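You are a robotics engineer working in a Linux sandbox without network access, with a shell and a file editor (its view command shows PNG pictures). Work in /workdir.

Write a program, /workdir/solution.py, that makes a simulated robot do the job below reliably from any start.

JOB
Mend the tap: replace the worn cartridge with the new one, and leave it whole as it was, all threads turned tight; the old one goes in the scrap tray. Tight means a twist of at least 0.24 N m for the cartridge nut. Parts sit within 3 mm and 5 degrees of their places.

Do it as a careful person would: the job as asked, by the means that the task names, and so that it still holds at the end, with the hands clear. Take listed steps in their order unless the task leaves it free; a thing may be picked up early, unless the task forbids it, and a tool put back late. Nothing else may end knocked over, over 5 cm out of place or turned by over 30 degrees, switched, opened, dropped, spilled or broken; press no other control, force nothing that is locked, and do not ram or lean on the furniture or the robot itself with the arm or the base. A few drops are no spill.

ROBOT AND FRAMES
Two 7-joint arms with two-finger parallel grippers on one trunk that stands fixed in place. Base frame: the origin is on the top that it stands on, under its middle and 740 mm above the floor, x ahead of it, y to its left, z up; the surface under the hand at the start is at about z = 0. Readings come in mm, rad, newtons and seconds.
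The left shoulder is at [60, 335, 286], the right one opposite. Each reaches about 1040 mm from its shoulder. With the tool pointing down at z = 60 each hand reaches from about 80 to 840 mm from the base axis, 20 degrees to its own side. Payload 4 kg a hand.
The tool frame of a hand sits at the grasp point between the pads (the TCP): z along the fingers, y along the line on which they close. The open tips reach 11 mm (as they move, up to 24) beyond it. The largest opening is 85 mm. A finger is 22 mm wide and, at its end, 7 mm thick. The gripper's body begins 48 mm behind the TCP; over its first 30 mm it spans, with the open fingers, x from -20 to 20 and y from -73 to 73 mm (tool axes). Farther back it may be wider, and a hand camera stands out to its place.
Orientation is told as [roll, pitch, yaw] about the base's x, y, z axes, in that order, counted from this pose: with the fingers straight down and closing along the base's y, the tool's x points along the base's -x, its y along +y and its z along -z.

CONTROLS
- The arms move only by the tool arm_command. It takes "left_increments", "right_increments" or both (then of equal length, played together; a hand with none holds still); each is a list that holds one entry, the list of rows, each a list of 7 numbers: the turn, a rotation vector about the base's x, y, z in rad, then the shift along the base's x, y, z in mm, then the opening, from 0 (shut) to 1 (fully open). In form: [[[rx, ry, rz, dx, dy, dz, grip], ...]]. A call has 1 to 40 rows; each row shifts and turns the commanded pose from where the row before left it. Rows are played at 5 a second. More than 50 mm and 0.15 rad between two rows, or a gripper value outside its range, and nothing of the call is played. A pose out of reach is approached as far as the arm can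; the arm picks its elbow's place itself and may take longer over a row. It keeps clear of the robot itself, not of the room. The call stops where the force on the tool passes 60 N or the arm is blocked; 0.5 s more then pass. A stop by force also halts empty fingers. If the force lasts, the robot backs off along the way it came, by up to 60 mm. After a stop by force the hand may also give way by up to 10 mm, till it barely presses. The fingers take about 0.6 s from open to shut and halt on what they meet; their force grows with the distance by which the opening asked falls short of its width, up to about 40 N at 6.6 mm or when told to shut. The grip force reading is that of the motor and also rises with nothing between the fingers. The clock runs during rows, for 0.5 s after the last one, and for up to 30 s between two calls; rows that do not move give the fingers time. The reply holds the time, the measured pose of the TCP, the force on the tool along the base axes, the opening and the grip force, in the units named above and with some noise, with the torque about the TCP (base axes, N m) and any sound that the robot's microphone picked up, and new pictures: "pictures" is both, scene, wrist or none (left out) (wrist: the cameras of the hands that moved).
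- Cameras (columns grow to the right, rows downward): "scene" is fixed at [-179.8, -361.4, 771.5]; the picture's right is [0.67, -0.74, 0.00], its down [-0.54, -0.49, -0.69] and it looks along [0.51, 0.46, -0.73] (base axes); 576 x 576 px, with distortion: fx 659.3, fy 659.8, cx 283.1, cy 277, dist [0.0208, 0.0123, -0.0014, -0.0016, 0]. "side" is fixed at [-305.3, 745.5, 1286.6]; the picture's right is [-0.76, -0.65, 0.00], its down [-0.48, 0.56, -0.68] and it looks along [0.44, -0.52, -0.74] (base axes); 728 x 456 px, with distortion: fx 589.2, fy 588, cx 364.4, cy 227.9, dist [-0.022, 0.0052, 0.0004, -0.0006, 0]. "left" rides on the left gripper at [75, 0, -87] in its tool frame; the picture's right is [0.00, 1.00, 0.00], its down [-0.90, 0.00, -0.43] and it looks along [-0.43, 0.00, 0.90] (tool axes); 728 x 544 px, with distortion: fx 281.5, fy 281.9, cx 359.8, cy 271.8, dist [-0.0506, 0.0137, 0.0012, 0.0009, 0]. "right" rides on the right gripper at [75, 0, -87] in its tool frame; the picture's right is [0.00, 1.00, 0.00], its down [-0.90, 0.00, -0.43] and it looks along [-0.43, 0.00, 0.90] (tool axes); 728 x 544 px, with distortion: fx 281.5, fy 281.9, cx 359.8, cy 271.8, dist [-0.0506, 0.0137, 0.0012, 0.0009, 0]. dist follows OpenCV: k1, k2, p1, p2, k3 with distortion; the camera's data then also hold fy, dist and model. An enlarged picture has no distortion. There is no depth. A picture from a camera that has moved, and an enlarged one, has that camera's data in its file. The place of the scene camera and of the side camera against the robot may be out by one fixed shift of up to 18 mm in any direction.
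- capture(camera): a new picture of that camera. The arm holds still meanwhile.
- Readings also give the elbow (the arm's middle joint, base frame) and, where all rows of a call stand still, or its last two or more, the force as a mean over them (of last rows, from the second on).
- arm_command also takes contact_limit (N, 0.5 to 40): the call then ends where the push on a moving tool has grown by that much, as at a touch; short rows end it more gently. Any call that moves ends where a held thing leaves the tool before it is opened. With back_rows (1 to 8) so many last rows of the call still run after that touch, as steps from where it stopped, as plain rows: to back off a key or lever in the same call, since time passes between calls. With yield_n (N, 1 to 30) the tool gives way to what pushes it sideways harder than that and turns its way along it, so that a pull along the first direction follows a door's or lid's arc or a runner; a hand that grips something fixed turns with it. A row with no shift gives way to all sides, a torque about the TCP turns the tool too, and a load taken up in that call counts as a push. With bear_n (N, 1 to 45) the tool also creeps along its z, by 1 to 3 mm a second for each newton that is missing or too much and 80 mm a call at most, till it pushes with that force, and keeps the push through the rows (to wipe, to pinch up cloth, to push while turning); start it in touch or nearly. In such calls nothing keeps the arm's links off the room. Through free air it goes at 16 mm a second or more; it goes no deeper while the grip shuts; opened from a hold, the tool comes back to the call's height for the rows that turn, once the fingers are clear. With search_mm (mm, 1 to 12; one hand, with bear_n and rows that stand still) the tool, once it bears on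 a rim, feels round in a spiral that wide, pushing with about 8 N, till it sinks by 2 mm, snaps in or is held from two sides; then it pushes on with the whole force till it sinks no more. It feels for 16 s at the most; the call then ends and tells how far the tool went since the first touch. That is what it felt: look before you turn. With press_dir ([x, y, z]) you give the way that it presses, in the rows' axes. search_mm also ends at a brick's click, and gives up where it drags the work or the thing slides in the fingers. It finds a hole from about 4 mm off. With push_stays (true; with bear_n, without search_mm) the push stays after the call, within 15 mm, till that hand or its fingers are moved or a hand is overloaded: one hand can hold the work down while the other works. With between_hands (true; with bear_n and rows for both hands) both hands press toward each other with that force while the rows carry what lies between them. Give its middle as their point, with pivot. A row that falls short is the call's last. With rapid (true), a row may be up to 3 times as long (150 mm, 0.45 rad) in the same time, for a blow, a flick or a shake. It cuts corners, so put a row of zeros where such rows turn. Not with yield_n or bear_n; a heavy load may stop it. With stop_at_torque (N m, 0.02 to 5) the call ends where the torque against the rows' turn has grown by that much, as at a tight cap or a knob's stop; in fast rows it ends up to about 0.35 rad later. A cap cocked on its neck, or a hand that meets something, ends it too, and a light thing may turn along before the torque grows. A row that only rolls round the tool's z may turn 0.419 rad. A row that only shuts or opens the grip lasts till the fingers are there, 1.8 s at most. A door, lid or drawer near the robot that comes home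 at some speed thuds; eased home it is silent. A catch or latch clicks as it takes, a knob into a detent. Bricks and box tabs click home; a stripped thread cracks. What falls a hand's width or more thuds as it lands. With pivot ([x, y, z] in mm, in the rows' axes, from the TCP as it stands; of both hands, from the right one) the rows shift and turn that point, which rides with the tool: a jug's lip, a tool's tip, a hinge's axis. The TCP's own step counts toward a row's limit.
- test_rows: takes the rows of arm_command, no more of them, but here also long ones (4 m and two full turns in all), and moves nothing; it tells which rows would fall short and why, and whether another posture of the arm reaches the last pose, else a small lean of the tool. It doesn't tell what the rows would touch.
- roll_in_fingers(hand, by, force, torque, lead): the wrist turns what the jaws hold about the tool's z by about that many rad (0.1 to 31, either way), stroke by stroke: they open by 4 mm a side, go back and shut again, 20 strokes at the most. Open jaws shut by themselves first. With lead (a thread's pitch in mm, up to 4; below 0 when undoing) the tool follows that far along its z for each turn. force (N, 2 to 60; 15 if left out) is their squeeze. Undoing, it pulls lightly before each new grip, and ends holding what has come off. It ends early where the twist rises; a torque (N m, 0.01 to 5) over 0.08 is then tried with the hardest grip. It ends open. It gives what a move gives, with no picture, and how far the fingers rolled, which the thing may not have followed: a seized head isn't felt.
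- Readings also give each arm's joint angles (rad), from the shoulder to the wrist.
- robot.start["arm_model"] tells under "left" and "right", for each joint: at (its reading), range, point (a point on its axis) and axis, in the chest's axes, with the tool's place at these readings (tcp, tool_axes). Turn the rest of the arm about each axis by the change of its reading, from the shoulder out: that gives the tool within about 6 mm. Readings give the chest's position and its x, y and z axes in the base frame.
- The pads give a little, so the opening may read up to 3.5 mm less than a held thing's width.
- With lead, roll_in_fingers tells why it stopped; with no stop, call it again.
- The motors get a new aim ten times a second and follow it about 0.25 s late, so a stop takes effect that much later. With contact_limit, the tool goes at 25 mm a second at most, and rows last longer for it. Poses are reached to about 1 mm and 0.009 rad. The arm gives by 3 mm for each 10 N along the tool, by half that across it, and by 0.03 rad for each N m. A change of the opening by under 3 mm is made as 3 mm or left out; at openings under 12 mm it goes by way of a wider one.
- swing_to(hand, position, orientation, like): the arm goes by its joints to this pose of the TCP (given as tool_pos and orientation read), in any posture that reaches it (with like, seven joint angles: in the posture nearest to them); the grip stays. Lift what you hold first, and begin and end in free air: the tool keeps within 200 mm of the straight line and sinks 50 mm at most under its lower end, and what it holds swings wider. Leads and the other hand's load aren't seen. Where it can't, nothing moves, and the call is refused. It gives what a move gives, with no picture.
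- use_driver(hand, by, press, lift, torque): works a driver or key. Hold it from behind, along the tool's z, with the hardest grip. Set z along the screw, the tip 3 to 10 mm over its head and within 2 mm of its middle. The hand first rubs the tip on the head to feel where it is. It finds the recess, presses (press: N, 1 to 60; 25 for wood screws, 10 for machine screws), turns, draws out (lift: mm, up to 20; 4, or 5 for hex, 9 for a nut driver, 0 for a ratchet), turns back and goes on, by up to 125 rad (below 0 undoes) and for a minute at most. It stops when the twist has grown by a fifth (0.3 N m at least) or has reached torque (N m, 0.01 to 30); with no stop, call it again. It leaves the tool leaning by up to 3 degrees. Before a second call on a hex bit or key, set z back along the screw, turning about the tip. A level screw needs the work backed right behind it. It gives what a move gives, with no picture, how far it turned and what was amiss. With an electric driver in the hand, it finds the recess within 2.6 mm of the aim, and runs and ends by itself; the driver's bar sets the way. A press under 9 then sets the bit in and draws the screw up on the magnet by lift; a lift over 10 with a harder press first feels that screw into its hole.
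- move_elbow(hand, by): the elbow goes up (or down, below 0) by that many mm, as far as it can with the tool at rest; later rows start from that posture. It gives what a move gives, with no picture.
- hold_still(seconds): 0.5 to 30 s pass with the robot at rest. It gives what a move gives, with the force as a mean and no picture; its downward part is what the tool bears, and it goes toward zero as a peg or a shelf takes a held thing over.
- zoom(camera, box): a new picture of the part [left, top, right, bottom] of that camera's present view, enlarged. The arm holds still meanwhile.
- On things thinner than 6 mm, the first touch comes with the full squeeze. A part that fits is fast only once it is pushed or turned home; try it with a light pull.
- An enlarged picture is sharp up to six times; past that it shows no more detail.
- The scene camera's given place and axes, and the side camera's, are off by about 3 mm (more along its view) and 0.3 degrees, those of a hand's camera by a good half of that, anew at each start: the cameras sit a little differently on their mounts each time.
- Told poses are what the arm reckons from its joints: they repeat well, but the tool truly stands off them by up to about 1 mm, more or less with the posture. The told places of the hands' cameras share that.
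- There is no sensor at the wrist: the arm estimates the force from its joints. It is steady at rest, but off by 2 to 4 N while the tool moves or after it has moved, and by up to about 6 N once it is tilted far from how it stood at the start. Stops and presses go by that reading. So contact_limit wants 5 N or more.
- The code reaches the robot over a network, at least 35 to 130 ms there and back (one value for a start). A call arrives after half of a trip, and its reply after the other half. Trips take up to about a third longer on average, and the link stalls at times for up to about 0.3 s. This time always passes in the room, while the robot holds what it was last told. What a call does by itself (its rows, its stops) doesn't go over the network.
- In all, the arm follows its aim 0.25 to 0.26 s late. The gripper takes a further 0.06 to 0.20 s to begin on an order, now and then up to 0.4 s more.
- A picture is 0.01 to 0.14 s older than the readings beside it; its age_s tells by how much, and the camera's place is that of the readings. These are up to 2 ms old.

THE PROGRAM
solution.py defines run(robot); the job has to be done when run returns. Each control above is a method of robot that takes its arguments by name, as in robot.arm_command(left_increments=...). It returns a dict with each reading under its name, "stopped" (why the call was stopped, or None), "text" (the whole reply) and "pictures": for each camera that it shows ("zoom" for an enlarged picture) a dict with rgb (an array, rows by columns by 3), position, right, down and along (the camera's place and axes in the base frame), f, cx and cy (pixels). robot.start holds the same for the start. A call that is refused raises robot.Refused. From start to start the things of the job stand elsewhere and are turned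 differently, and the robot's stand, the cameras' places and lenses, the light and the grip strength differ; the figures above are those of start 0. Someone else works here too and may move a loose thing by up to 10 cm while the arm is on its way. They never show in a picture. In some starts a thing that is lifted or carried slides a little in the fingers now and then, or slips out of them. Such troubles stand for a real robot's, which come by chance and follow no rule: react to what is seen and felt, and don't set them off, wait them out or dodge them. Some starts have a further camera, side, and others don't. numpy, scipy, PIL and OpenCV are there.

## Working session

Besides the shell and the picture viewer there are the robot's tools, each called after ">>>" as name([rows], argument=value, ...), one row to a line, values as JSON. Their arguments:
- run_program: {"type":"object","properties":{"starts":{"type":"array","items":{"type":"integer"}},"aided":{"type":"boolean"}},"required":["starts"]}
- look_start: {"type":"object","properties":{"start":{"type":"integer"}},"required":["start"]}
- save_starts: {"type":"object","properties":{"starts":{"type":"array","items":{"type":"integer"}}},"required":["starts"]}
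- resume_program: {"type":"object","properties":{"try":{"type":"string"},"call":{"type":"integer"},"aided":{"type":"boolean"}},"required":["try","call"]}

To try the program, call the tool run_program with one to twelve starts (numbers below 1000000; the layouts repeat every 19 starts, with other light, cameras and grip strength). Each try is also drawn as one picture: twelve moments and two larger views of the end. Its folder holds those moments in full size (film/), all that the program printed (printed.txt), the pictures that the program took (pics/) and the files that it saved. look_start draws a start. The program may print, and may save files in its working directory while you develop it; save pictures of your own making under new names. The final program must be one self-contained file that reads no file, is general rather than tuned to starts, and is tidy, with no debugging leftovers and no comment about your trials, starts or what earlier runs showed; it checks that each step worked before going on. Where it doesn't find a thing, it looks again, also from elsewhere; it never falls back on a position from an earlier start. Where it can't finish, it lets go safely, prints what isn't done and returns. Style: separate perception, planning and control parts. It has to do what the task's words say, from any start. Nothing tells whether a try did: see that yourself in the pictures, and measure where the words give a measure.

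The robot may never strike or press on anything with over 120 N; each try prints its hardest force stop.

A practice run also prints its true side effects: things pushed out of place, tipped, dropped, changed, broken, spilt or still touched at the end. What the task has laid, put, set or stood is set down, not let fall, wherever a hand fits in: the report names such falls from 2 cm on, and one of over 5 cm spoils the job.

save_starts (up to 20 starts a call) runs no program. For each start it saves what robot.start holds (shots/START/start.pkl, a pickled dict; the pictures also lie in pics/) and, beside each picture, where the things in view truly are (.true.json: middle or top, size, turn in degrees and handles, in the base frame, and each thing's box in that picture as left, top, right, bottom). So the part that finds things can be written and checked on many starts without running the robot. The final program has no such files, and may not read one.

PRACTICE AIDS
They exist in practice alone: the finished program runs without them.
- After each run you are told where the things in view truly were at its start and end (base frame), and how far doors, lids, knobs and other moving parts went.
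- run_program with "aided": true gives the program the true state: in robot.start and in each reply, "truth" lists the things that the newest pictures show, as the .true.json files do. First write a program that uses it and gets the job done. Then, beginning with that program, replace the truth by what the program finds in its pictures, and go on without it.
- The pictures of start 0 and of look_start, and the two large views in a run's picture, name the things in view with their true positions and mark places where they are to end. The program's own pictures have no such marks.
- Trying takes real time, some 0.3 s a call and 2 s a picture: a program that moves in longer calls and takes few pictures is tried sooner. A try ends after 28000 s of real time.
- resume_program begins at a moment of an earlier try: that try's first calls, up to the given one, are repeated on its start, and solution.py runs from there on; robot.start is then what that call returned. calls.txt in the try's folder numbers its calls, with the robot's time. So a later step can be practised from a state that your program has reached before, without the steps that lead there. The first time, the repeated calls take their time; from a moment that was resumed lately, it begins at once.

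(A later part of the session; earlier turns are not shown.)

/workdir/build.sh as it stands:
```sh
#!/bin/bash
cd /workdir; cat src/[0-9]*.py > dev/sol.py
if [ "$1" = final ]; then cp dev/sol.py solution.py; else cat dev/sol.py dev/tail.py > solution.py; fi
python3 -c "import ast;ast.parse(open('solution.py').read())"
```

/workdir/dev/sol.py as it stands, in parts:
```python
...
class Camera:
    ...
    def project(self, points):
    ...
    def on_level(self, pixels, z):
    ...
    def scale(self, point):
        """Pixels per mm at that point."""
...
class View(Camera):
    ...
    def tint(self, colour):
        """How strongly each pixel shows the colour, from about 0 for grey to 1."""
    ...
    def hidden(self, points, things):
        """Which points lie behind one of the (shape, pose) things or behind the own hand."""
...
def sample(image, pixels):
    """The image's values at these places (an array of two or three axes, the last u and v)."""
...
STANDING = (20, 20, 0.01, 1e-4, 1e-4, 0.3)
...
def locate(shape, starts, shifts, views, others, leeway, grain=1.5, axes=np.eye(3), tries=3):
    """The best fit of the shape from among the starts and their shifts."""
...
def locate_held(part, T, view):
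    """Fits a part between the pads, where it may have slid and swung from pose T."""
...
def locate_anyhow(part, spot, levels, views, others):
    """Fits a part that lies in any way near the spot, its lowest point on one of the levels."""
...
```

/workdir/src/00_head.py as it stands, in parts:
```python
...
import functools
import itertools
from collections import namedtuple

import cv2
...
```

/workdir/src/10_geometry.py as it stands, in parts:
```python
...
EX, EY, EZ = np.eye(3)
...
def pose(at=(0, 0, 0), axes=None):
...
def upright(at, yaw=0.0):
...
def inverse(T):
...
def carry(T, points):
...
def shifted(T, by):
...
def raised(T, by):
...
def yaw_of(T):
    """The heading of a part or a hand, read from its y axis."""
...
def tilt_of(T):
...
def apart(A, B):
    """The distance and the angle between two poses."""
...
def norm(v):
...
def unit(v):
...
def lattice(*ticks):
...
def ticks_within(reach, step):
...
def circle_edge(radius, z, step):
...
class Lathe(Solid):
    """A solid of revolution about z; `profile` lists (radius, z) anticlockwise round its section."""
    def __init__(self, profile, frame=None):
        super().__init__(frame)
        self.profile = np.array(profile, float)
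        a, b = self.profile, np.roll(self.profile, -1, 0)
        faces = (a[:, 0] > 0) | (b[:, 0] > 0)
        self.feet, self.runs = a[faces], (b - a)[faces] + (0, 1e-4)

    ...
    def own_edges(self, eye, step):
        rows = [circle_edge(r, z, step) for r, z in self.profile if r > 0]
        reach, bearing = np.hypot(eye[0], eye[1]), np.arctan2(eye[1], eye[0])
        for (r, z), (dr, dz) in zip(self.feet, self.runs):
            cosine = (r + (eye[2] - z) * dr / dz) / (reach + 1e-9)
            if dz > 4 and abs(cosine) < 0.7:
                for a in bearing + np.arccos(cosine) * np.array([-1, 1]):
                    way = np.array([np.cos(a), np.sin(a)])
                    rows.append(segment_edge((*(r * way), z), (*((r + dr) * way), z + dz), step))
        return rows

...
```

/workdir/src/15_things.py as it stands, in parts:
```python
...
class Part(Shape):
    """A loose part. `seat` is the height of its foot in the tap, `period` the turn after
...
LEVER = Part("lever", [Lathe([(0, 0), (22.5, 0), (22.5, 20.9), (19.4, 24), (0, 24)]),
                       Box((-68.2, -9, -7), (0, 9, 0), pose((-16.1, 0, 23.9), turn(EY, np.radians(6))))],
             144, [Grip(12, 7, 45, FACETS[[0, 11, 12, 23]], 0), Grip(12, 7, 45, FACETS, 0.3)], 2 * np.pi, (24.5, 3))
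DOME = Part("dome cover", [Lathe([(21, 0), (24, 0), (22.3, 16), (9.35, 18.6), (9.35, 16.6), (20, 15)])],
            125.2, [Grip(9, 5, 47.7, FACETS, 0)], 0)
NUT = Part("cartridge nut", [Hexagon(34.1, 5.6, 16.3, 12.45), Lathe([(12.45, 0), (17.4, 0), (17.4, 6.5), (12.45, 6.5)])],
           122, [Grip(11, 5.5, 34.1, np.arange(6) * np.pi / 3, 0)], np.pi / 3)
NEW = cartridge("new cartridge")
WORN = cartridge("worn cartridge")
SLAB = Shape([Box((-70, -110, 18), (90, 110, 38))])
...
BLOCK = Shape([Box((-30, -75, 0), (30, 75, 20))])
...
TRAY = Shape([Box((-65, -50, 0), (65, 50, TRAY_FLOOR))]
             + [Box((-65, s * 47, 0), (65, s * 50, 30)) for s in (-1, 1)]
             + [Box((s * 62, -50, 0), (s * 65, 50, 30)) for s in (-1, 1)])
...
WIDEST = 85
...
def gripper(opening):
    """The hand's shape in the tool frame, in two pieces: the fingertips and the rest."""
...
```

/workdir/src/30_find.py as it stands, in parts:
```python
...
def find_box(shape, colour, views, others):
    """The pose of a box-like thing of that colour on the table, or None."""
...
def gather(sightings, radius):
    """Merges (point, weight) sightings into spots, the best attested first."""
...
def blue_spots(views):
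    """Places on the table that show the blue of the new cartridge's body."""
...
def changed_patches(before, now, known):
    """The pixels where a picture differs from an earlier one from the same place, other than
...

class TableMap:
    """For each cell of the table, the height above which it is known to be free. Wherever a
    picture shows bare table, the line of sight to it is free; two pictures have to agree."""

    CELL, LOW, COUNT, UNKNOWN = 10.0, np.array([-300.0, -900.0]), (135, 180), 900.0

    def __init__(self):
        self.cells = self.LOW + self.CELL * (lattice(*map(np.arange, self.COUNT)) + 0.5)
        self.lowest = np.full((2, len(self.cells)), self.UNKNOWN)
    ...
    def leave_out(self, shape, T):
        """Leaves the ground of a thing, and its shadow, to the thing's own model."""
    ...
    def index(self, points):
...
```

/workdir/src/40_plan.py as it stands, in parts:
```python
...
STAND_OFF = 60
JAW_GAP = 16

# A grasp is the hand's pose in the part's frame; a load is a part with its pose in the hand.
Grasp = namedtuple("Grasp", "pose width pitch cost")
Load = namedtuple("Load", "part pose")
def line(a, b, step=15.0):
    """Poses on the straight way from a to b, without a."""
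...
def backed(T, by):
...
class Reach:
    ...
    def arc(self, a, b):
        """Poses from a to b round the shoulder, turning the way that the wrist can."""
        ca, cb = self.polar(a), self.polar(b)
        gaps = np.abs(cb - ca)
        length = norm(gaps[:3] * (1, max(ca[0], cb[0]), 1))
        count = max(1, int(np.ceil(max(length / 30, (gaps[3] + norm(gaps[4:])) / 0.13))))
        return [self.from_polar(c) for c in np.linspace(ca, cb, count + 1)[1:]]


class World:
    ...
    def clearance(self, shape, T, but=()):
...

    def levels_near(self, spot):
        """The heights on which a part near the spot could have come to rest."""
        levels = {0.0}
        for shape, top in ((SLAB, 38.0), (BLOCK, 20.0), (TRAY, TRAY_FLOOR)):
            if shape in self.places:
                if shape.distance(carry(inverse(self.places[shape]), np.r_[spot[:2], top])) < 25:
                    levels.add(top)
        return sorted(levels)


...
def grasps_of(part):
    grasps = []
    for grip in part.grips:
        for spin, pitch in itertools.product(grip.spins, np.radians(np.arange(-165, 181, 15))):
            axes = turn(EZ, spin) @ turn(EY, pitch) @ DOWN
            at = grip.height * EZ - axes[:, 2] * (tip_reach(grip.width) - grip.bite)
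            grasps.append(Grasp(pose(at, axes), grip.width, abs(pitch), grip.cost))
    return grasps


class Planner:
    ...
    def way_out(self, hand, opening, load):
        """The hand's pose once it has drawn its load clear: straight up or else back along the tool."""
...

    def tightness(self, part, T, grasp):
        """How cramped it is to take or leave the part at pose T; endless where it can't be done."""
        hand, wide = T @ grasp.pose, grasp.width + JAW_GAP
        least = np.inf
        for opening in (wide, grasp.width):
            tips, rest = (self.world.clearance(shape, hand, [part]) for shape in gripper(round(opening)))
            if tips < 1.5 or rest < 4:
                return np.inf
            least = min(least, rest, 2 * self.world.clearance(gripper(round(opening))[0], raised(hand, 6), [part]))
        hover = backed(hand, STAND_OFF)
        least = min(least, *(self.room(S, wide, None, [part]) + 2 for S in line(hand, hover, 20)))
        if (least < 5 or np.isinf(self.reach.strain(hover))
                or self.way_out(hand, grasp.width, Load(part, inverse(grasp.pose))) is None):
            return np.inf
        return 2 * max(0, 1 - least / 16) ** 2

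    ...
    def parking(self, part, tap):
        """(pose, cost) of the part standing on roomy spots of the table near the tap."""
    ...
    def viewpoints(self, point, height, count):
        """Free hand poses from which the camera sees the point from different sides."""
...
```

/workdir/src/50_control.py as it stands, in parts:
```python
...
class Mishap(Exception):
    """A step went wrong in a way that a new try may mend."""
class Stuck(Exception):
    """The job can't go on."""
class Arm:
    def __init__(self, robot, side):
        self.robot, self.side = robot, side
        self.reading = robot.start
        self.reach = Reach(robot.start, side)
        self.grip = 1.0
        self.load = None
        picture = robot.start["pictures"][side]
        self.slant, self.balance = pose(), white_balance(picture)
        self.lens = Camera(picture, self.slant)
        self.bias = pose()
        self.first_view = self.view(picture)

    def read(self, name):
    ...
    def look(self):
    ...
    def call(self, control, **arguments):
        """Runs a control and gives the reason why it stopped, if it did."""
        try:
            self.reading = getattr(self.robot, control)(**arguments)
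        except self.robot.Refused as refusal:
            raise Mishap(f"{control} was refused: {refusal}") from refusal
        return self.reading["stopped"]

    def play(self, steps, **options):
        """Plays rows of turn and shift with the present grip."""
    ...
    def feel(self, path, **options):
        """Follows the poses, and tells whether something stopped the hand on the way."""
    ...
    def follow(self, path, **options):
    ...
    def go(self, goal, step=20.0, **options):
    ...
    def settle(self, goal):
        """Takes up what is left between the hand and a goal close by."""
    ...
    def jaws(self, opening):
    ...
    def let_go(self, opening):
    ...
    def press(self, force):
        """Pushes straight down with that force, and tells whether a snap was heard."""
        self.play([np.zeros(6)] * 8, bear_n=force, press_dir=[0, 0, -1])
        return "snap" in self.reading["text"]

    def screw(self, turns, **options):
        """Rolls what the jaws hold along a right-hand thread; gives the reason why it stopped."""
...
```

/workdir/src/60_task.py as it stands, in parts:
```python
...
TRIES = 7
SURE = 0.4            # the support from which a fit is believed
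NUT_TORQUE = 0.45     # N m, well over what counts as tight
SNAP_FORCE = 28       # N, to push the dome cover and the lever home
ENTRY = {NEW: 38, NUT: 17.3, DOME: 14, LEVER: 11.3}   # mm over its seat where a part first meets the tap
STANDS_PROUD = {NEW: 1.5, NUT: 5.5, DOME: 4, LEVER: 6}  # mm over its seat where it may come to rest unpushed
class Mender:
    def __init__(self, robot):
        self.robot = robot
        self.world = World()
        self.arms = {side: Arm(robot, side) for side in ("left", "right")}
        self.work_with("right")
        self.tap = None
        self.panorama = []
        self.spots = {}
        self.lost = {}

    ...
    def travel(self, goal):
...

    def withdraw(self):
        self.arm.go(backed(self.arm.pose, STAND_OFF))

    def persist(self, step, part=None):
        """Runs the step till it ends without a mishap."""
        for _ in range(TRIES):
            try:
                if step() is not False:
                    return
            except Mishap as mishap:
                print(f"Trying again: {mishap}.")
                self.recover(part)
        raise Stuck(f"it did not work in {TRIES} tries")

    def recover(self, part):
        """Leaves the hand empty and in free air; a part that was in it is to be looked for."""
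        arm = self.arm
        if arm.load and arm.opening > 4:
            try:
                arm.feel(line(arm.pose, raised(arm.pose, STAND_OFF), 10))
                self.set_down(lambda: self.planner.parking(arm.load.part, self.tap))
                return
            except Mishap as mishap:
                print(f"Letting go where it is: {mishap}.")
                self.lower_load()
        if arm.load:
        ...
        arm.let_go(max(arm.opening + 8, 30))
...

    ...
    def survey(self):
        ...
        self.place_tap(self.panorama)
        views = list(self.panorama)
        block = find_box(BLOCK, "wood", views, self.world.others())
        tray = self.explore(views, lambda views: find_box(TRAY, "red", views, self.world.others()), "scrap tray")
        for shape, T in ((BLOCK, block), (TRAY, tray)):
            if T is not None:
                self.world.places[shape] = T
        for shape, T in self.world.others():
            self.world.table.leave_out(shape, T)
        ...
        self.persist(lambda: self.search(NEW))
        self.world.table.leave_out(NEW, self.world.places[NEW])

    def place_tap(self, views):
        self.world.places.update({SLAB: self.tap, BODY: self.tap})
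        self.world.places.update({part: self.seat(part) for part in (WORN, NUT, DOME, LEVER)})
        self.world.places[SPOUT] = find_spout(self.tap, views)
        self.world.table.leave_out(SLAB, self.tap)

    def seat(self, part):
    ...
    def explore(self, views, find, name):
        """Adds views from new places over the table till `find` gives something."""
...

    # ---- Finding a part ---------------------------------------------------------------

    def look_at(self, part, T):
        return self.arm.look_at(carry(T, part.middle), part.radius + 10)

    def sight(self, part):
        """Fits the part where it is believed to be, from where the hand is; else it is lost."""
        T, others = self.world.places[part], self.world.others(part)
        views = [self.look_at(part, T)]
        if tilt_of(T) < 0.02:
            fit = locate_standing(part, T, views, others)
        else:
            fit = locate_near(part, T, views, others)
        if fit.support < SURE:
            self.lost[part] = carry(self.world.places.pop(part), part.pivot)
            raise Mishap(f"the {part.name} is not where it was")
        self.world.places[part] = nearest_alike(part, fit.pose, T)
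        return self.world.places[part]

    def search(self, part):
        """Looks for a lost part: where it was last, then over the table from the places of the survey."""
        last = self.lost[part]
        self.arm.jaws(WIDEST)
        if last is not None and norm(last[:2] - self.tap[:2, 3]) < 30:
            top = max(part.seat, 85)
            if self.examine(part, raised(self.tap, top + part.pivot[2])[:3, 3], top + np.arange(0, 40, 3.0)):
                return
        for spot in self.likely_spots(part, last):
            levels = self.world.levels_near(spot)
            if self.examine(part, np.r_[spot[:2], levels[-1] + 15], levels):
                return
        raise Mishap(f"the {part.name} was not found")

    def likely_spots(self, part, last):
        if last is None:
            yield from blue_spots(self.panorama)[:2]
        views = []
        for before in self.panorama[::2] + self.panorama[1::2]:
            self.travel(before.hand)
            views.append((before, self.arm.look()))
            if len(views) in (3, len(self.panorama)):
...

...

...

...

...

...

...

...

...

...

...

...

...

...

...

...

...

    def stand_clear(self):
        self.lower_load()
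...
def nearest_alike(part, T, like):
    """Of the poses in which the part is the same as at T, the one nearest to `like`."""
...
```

View /workdir/m.png

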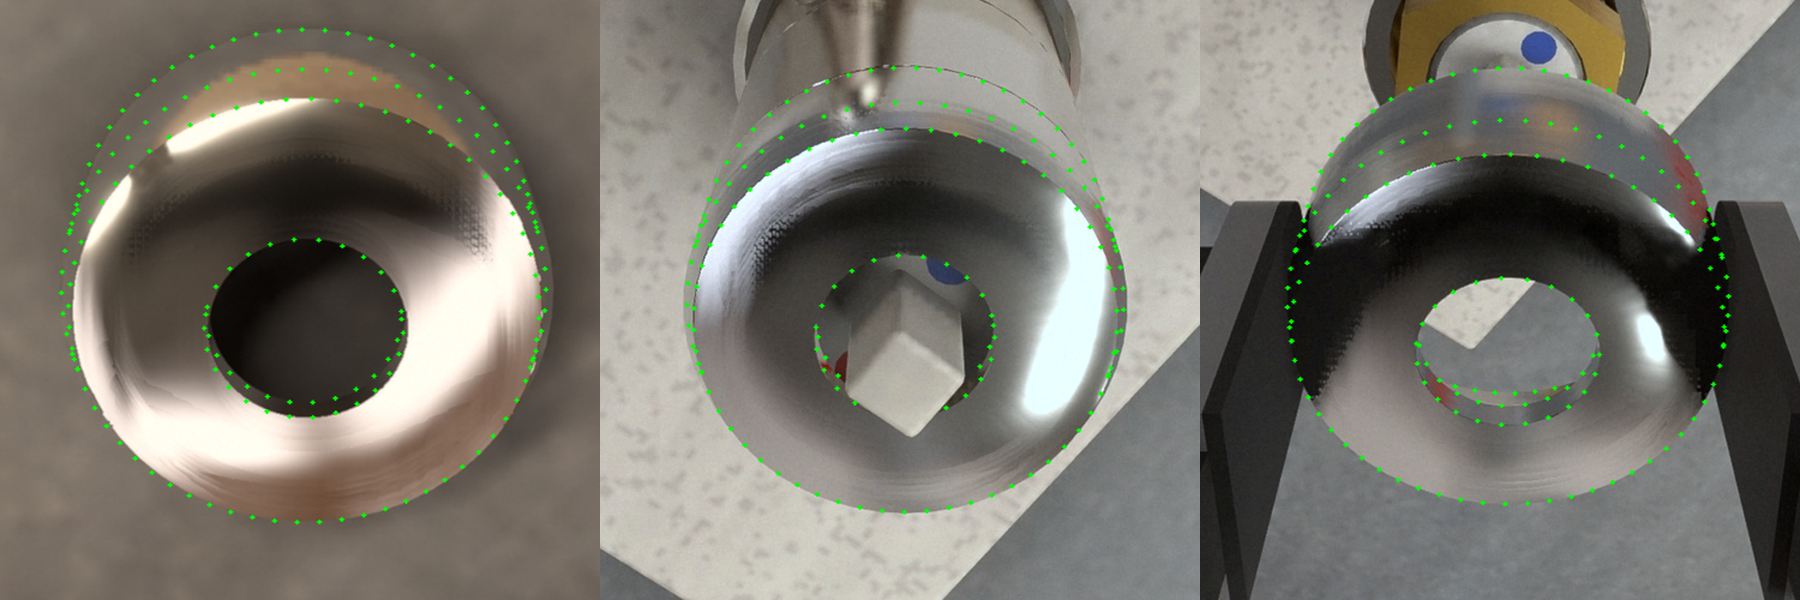

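```bash
cd /workdir && python3 - <<'E'
def sub(f,*pairs):
    s=open(f).read()
    for a,b in zip(pairs[::2],pairs[1::2]):
        assert a in s,(f,a); s=s.replace(a,b)
    open(f,'w').write(s)
sub('src/10_geometry.py','''        self.profile = np.array(profile, float)
        a, b = self.profile, np.roll(self.profile, -1, 0)
''','''        a = np.array(profile, float)
        b = np.roll(a, -1, 0)
        sharp = np.sum(unit(b - a) * unit(a - np.roll(a, 1, 0)), 1) < 0.93
        self.rims = a[sharp & (a[:, 0] > 0)]
''',"for r, z in self.profile if r > 0]","for r, z in self.rims]")
sub('src/15_things.py',"[(21, 0), (24, 0), (22.3, 16), (9.35, 18.6), (9.35, 16.6), (20, 15)]","[(21.5, 0), (24, 0), (23.9, 12.1), (22.55, 16.85), (9.45, 18.55), (9.45, 15.55), (20.5, 14)]",
 'DOME = Part("dome cover", [Lathe(','DOME = Part("dome cover",\n            [Lathe(')
sub('src/30_find.py','''class TableMap:''','''def changed_spots(pairs, known, tap):
    """Places on the table or the slab where pairs of (earlier, later) views show something new."""
    sightings = []
    for before, now in pairs:
        for patch in changed_patches(before, now, known):
            middle = cv2.minAreaRect(patch.astype(np.float32))[0]
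            point = now.on_level(middle, 50)[0]
            if SLAB.distance(carry(inverse(tap), point)) > 13:
                point = now.on_level(middle, 12)[0]
            area = len(patch) / now.scale(point) ** 2
            if 150 < area < 9000 and norm(point - now.eye) < 900:
                sightings.append((point, min(area, 1200)))
    return gather(sightings, 35)


def looks_blue(T, views):
    """Whether the cartridge at pose T has a blue body."""
    points = carry(T, np.vstack([circle_edge(r, z, 4)[:, :3] for r, z in ((17.4, 12), (17.4, 26), (14.5, 35.7))]))
    tints = [sample(view.tint("blue"), view.project(points))[~view.hidden(points, [(NEW, T)])] for view in views]
    return np.mean(np.concatenate(tints) > 0.2) > 0.4


class TableMap:''')
sub('src/40_plan.py','''    def tightness(self, part, T, grasp):
        """How cramped it is to take or leave the part at pose T; endless where it can't be done."""
        hand, wide = T @ grasp.pose, grasp.width + JAW_GAP
        least = np.inf
        for opening in (wide, grasp.width):
            tips, rest = (self.world.clearance(shape, hand, [part]) for shape in gripper(round(opening)))
            if tips < 1.5 or rest < 4:
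                return np.inf
''','''    def tightness(self, part, T, grasp):
        """How cramped it is to take or leave the part at pose T; endless where it can't be done."""
        hand, wide = T @ grasp.pose, grasp.width + JAW_GAP
        least = np.inf
        for opening in (wide, grasp.width):
            tips, rest = (self.world.clearance(shape, hand, [part]) for shape in gripper(round(opening)))
            if tips < grasp.reserve or rest < grasp.reserve + 2:
                return np.inf
''',"if (least < 5 or np.isinf","if (least < grasp.reserve + 3 or np.isinf",
'''# A grasp is the hand's pose in the part's frame; a load is a part with its pose in the hand.
Grasp = namedtuple("Grasp", "pose width pitch cost")''','''# A grasp is the hand's pose in the part's frame, with the mm that the fingertips keep in
# reserve; a load is a part with its pose in the hand.
Grasp = namedtuple("Grasp", "pose width reserve pitch cost", defaults=(0, 0))''',
"Grasp(pose(at, axes), grip.width, abs(pitch), grip.cost)","Grasp(pose(at, axes), grip.width, 2.5, abs(pitch), grip.cost)",
"max(length / 30, (gaps[3] + norm(gaps[4:])) / 0.13)","max(length / 38, (gaps[3] + norm(gaps[4:])) / 0.138)",
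'''    def levels_near(self, spot):''','''    def overlaps(self, part, T):
        points = carry(T, part.skin)
        return min(self.distance(points, [part]).min(), points[:, 2].min()) < -3.5

    def levels_near(self, spot):''')
sub('src/50_control.py','''        self.load = None
        picture''','''        self.load = None
        self.snapped = False
        picture''','''from refusal
''','''from refusal
        for sound in re.findall(r"\\b(snap|pop)\\b", self.reading["text"]):
            self.snapped = sound == "snap"
''','''        """Pushes straight down with that force, and tells whether a snap was heard."""
        self.play([np.zeros(6)] * 8, bear_n=force, press_dir=[0, 0, -1])
        return "snap" in self.reading["text"]
''','''        """Pushes straight down with that force."""
        self.play([np.zeros(6)] * 8, bear_n=force, press_dir=[0, 0, -1])
''')
sub('src/00_head.py',"import itertools\n","import itertools\nimport re\n")
s=open('src/60_task.py').read()
a=s.index("    # ---- Finding a part")
s=s[:a]+'''    # ---- Finding a part ---------------------------------------------------------------

    def look_at(self, part, T):
        return self.arm.look_at(carry(T, part.middle), part.radius + 10)

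    def lose(self, part, why):
        self.lost[part] = carry(self.world.places.pop(part), part.pivot)
        raise Mishap(why)

    def sight(self, part, standing=True):
        """Fits the part where it is believed to be, from where the hand is; else it is lost."""
        T, others = self.world.places[part], self.world.others(part)
        views = [self.look_at(part, T)]
        fit = (locate_standing if standing and tilt_of(T) < 1e-3 else locate_near)(part, T, views, others)
        if fit.support < SURE:
            self.lose(part, f"the {part.name} is not where it was")
        return nearest_alike(part, fit.pose, T)

    def search(self, part):
        """Looks for a lost part: where it was last, then over the table from the places of the survey."""
        last = self.lost[part]
        self.arm.jaws(WIDEST)
        if last is not None and norm(last[:2] - self.tap[:2, 3]) < 30 and last[2] > 85:
            if self.examine(part, self.seat(part)[:3, 3] + part.pivot, part.seat + np.arange(0, 42, 3.0)):
                return
        for spot in self.likely_spots(part, last):
            levels = self.world.levels_near(spot)
            if self.examine(part, np.r_[spot[:2], levels[-1] + 15], levels):
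                return
        raise Mishap(f"the {part.name} was not found")

    def likely_spots(self, part, last):
        if last is None:
            yield from blue_spots(self.panorama)[:2]
        pairs = []
        for views in (self.panorama[::2], self.panorama[1::2]):
            for before in views:
                self.travel(before.hand)
                pairs.append((before, self.arm.look()))
            if part is NEW:
                yield from blue_spots([now for _, now in pairs])[:2]
            else:
                known = [(shape, T) for shape, T in self.world.others() + self.surveyed if isinstance(shape, Part)]
                yield from changed_spots(pairs, known, self.tap)[:3]

    def examine(self, part, spot, levels):
        """Looks at a spot from several sides; tells whether the part lies there, and notes how."""
        views = []
        for goal in self.planner.viewpoints(spot, 130, 3):
            self.travel(goal)
            views.append(self.arm.look_at(spot, part.radius + 28))
        if len(views) < 2:
            return False
        T, support = locate_anyhow(part, spot, levels, views, self.world.others(part))
        if support < SURE or (T[2, 3] < 80 and self.world.overlaps(part, T)):
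            return False
        if part in (NEW, WORN) and T[2, 3] < 80 and looks_blue(T, views) != (part is NEW):
            return False
        for level in (*self.world.levels_near(spot), part.seat):
            if tilt_of(T) < 0.04 and abs(level - T[2, 3]) < 1.4:
                T = upright(np.r_[T[:2, 3], level], yaw_of(T))
        self.world.places[part] = T
        del self.lost[part]
        return True

    def check_load(self):
        """Sees how the part sits in the fingers now."""
        arm, part = self.arm, self.arm.load.part
        view = self.look_at(part, arm.pose @ arm.load.pose)
        fit = locate_held(part, view.hand @ arm.load.pose, view)
        if fit.support < SURE:
            raise Mishap(f"it does not show how the {part.name} sits in the fingers")
        arm.load = Load(part, inverse(view.hand) @ fit.pose)

    def check_tray(self):
        """Sees from over the tray whether it is still there, and else finds it anew."""
        arm = self.arm
        T, others = self.world.places.pop(TRAY), self.world.others(TRAY)
        others.append((arm.load.part, arm.pose @ arm.load.pose))
        fit = locate(TRAY, [T], lattice(ticks_within(6, 3), ticks_within(6, 3), [0]), [arm.look()], others, STANDING, 3)
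        if fit.support > 0.25 and apart(fit.pose, T)[0] < 6:
            self.world.places[TRAY] = T
            return True
        arm.go(raised(arm.pose, 280 - arm.pose[2, 3]))
        self.find_tray([arm.look()])
        return False

    # ---- Handling a part --------------------------------------------------------------

    def take_hold(self, part, grasp):
        """Goes to the part and shuts the fingers on it. None if it has moved and needs a new plan."""
        arm = self.arm
        believed = self.world.places[part]
        self.travel(backed(believed @ grasp.pose, STAND_OFF))
        arm.jaws(grasp.width + JAW_GAP)
        T = self.world.places[part] = self.sight(part)
        distance, angle = apart(T, believed)
        if distance > 5 or angle > 0.15 or np.isinf(self.planner.tightness(part, T, grasp._replace(reserve=1))):
            return None
        hand = T @ grasp.pose
        arm.go(backed(hand, 32))
        try:
            arm.go(hand, 5, contact_limit=9)
        except Mishap:
            self.lose(part, f"the fingers met something on their way round the {part.name}")
        arm.settle(hand)
        arm.jaws(0)
        if not -3 < arm.opening - grasp.width < 2.5:
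            self.lose(part, f"the fingers did not close on the {part.name} as they should")
        held = inverse(arm.pose) @ T
        return Load(part, shifted(held, -EY * carry(held, part.pivot)[1]))

    def pick(self, part, grasp):
        """Takes the part and lifts it clear; tells False if it had moved and needs a new plan."""
        arm = self.arm
        load = self.take_hold(part, grasp)
        if not load:
            return False
        if part is NUT and apart(self.world.places[NUT], self.seat(NUT))[0] < 2.5:
            self.unscrew()
        del self.world.places[part]
        arm.load, hand = load, arm.pose
        out = self.planner.way_out(hand, arm.opening, load)
        path = line(hand, raised(hand, STAND_OFF) if out is None else out, 3)
        arm.follow(path[:5] + path[-1:4:-3][::-1])
        self.check_load()
        return True

    def unscrew(self):
        for _ in range(3):
            if "come off" in self.arm.screw(-4.9):
                return
        raise Mishap("the nut does not come off its thread")

    def placing(self, targets):
        """The best of the targets for the load as it is held, or None."""
        load = self.arm.load
        placing = self.planner.placing(load.part, Grasp(inverse(load.pose), self.arm.opening, 0.3), targets)
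        return placing and placing[1]

    def bring_over(self, targets, height):
        """Carries the load to so many mm over the best of the targets, and gives that target."""
        arm, part = self.arm, self.arm.load.part
        for _ in range(5):
            target = self.placing(targets())
            if target is None:
                raise Mishap(f"the {part.name} can't be put there as it is held")
            over = raised(target, height)
            if apart(arm.pose @ arm.load.pose, over)[0] > 20:
                self.travel(raised(target, STAND_OFF) @ inverse(arm.load.pose))
                if targets == self.planner.scrapping and not self.check_tray():
                    continue
            arm.go(over @ inverse(arm.load.pose), 8)
            self.check_load()
            distance, angle = apart(arm.pose @ arm.load.pose, over)
            if distance < 2 and angle < 0.06:
                arm.settle(over @ inverse(arm.load.pose))
                return target
        raise Mishap(f"the {part.name} keeps sliding in the fingers")

    def lower_to(self, target):
        """Lowers the load gently till it rests; gives how far over the target that is."""
        arm = self.arm
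        arm.feel(line(arm.pose, raised(target, -2) @ inverse(arm.load.pose), 2), contact_limit=6)
        return (arm.pose @ arm.load.pose)[2, 3] - target[2, 3]

    def release(self, T):
        self.world.places[self.arm.load.part] = T
        self.arm.let_go(self.arm.opening + JAW_GAP)
        self.arm.go(backed(self.arm.pose, STAND_OFF))

    def set_down(self, targets):
        part = self.arm.load.part
        target = self.bring_over(targets, 12)
        if self.lower_to(target) > 3:
            raise Mishap(f"the {part.name} met something on its way down")
        self.release(raised(target, min(self.world.levels_near(target[:3, 3]), key=lambda z: abs(z - target[2, 3]))
                            - target[2, 3]))
        self.world.places[part] = self.sight(part)

    def park(self):
        """Stands the load on the table, as low as the fingertips allow."""
        arm, part = self.arm, self.arm.load.part
        spots = self.planner.parking(part, self.tap)

        def targets():
            tips = carry(inverse(arm.load.pose), gripper(round(arm.opening))[0].skin)
            return [(raised(T, max(0, 1 - tips[:, 2].min())), cost) for T, cost in spots]

        self.set_down(targets)

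    def fetch(self, part, targets, pitch=np.pi):
        """Picks the part up so that it can go to one of the targets. Where one grasp can't do
        that, it stands the part on the table instead, and tells False."""
        if part in self.lost:
            self.search(part)
        grasp = self.planner.grasp(part, targets(), pitch)
        if grasp:
            return self.pick(part, grasp)
        grasp = self.planner.grasp(part, self.planner.parking(part, self.tap))
        if grasp is None:
            raise Stuck(f"there is no way to take hold of the {part.name}")
        if self.pick(part, grasp):
            self.park()
        return False

    # ---- The steps --------------------------------------------------------------------

    def put_aside(self, part):
        def step():
            if part in self.lost:
                self.search(part)
            T = self.world.places[part]
            if norm(T[:2, 3] - self.tap[:2, 3]) < 45 and T[2, 3] > 70:
                if not self.fetch(part, lambda: self.planner.parking(part, self.tap), 0.01):
                    return False
                self.park()

        self.persist(step)

    def scrap(self):
        def step():
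            if not self.fetch(WORN, self.planner.scrapping):
                return False
            self.set_down(self.planner.scrapping)

        self.persist(step)

    def put_on(self, part):
        def seats():
            turns = np.arange(0, 2 * np.pi, np.pi / 6) if part in (NUT, DOME) else [0]
            return [(self.seat(part) @ upright((0, 0, 0), a), 0) for a in turns]

        def step():
            if not self.fetch(part, seats, 0.3):
                return False
            self.arm.snapped = False
            target = self.bring_over(seats, ENTRY[part] + 8)
            proud = self.lower_to(target)
            if proud > STANDS_PROUD[part]:
                raise Mishap(f"the {part.name} stopped {proud:.1f} mm short of its seat")
            if part in (DOME, LEVER):
                self.arm.press(SNAP_FORCE)
            self.release(raised(target, proud if part is NUT else 0))
            self.sight(part, standing=False)
            if part in (DOME, LEVER) and not self.arm.snapped:
                raise Mishap(f"the {part.name} has not snapped home")

        self.persist(step)

    def fasten(self):
        self.put_on(NUT)

        def step():
            grasp = self.planner.grasp(NUT, [(self.world.places[NUT], 0)], 0.01)
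            if not self.take_hold(NUT, grasp):
                return False
            for _ in range(4):
                if "torque" in self.arm.screw(2, torque=NUT_TORQUE):
                    break
            self.arm.let_go(grasp.width + JAW_GAP)
            self.arm.go(backed(self.arm.pose, STAND_OFF))
            self.world.places[NUT] = self.seat(NUT)
            self.world.places[NUT] = self.sight(NUT)
            self.sight(NUT, standing=False)

        self.persist(step)

'''+s[s.index("    def stand_clear"):]
open('src/60_task.py','w').write(s)
sub('src/60_task.py','''    def withdraw(self):
        self.arm.go(backed(self.arm.pose, STAND_OFF))

''','',"def persist(self, step, part=None):","def persist(self, step):","self.recover(part)","self.recover()","def recover(self, part):","def recover(self):",
'''                arm.feel(line(arm.pose, raised(arm.pose, STAND_OFF), 10))
                self.set_down(lambda: self.planner.parking(arm.load.part, self.tap))
''','''                arm.feel(line(arm.pose, raised(arm.pose, np.clip(230 - arm.pose[2, 3], 1, STAND_OFF)), 10))
                self.park()
''','''        views = list(self.panorama)
        block = find_box(BLOCK, "wood", views, self.world.others())
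        tray = self.explore(views, lambda views: find_box(TRAY, "red", views, self.world.others()), "scrap tray")
        for shape, T in ((BLOCK, block), (TRAY, tray)):
            if T is not None:
                self.world.places[shape] = T
''','''        block = find_box(BLOCK, "wood", self.panorama, self.world.others())
        if block is not None:
            self.world.places[BLOCK] = block
        self.find_tray(list(self.panorama))
''','''        self.world.table.leave_out(NEW, self.world.places[NEW])
''','''        self.world.table.leave_out(NEW, self.world.places[NEW])
        self.surveyed = self.world.others()

    def find_tray(self, views):
        self.world.places[TRAY] = self.explore(
            views, lambda views: find_box(TRAY, "red", views, self.world.others()), "scrap tray")
''',"        self.spots = {}\n","        self.surveyed = []\n","NUT_TORQUE = 0.45 ","NUT_TORQUE = 0.5  ","SURE = 0.4  ","SURE = 0.35 ")
open('dev/sub.py','w').write('''def sub(f,*pairs):
    f='/workdir/'+f; s=open(f).read()
    for a,b in zip(pairs[::2],pairs[1::2]):
        assert a in s,(f,a); s=s.replace(a,b)
    open(f,'w').write(s)
''')
E
./build.sh
```

```text
(no output)
```

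>>> run_program(starts=[1,2,3,4])

```text
start 1: the program ran to its end; ended at 114 s after 72 calls; force stops 0; side effects: none; picture: runs/018_start1/film.png
truly, at the start (base frame, mm): new cartridge middle [299.0, -90.0, 34.0], turned -72.0 degrees; dome cover middle [320.0, 120.0, 134.0], turned -90.0 degrees; tap lever middle [289.0, 120.0, 160.0], turned -90.0 degrees; scrap top [179.0, 18.0, 4.0], turned -92.0 degrees; scrap tray middle [179.0, 18.0, 15.0], turned -92.0 degrees
truly, at the end (base frame, mm): new cartridge middle [299.0, -90.0, 34.0], turned -72.0 degrees; cartridge nut middle [320.0, 120.0, 130.0], turned -90.0 degrees; dome cover middle [519.0, -20.0, 9.0], turned -58.0 degrees; tap lever middle [133.0, 165.0, 16.0], turned -61.0 degrees; worn cartridge middle [320.0, 120.0, 121.0], turned -90.0 degrees; scrap top [179.0, 18.0, 4.0], turned -92.0 degrees; pine offcut middle [660.0, -240.0, 10.0], turned -91.0 degrees; leaflet middle [585.0, 349.0, 133.0], turned -90.0 degrees; scrap tray middle [179.0, 18.0, 15.0], turned -92.0 degrees
Could not unscrew the nut: there is no way to take hold of the cartridge nut.
real 257s cpu 16s calls 46

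start 2: the program ran to its end; ended at 132 s after 87 calls; force stops 0; side effects: none; picture: runs/018_start2/film.png
truly, at the start (base frame, mm): new cartridge middle [555.0, -47.0, 34.0], turned 108.0 degrees; dome cover middle [320.0, 120.0, 134.0], turned -90.0 degrees; tap lever middle [289.0, 120.0, 160.0], turned -90.0 degrees; scrap top [188.0, -75.0, 4.0], turned -111.0 degrees; leaflet middle [650.0, 306.0, 133.0], turned -85.0 degrees; scrap tray middle [188.0, -75.0, 15.0], turned -111.0 degrees
truly, at the end (base frame, mm): new cartridge middle [555.0, -47.0, 34.0], turned 108.0 degrees; cartridge nut middle [320.0, 120.0, 130.0], turned -90.0 degrees; dome cover middle [161.0, 220.0, 9.0], turned -88.0 degrees; tap lever middle [145.0, 92.0, 16.0], turned -29.0 degrees; worn cartridge middle [320.0, 120.0, 121.0], turned -90.0 degrees; scrap top [188.0, -75.0, 4.0], turned -111.0 degrees; scrap tray middle [188.0, -75.0, 15.0], turned -111.0 degrees
Could not unscrew the nut: there is no way to take hold of the cartridge nut.
real 298s cpu 18s calls 57

start 3: the program ran to its end; ended at 21 s after 22 calls; force stops 0; side effects: none; picture: runs/018_start3/film.png
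truly, at the start (base frame, mm): new cartridge middle [441.0, -275.0, 34.0], turned 19.0 degrees; dome cover middle [354.0, -184.0, 134.0], turned -45.0 degrees; tap lever middle [331.0, -206.0, 160.0], turned -45.0 degrees; scrap top [264.0, -486.0, 4.0], turned -63.0 degrees; leaflet middle [390.0, 123.0, 133.0], turned -31.0 degrees; scrap tray middle [264.0, -486.0, 15.0], turned -63.0 degrees
truly, at the end (base frame, mm): new cartridge middle [441.0, -275.0, 34.0], turned 19.0 degrees; dome cover middle [354.0, -184.0, 134.0], turned -45.0 degrees; tap lever middle [331.0, -206.0, 160.0], turned -45.0 degrees; scrap top [264.0, -486.0, 4.0], turned -63.0 degrees; scrap tray middle [264.0, -486.0, 15.0], turned -63.0 degrees; leaflet middle [390.0, 123.0, 133.0], turned -31.0 degrees
Could not find the tap, the tray and the new cartridge: it did not work in 7 tries.
real 36s cpu 3s calls 22

start 4: the program ran to its end; ended at 133 s after 151 calls; force stops 0; side effects: none; picture: runs/018_start4/film.png
truly, at the start (base frame, mm): new cartridge middle [499.0, -266.0, 34.0], turned 74.0 degrees; dome cover middle [270.0, -30.0, 134.0], turned -90.0 degrees; tap lever middle [239.0, -30.0, 160.0], turned -90.0 degrees; scrap top [53.0, -142.0, 4.0], turned -105.0 degrees; leaflet middle [582.0, 164.0, 133.0], turned -79.0 degrees
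truly, at the end (base frame, mm): new cartridge middle [499.0, -266.0, 34.0], turned 74.0 degrees; dome cover middle [270.0, -30.0, 134.0], turned -90.0 degrees; tap lever middle [239.0, -30.0, 160.0], turned -90.0 degrees; scrap top [53.0, -142.0, 4.0], turned -105.0 degrees; scrap tray middle [53.0, -142.0, 15.0], turned -105.0 degrees; leaflet middle [582.0, 164.0, 133.0], turned -79.0 degrees
Could not find the tap, the tray and the new cartridge: it did not work in 7 tries.
real 346s cpu 9s calls 77
```

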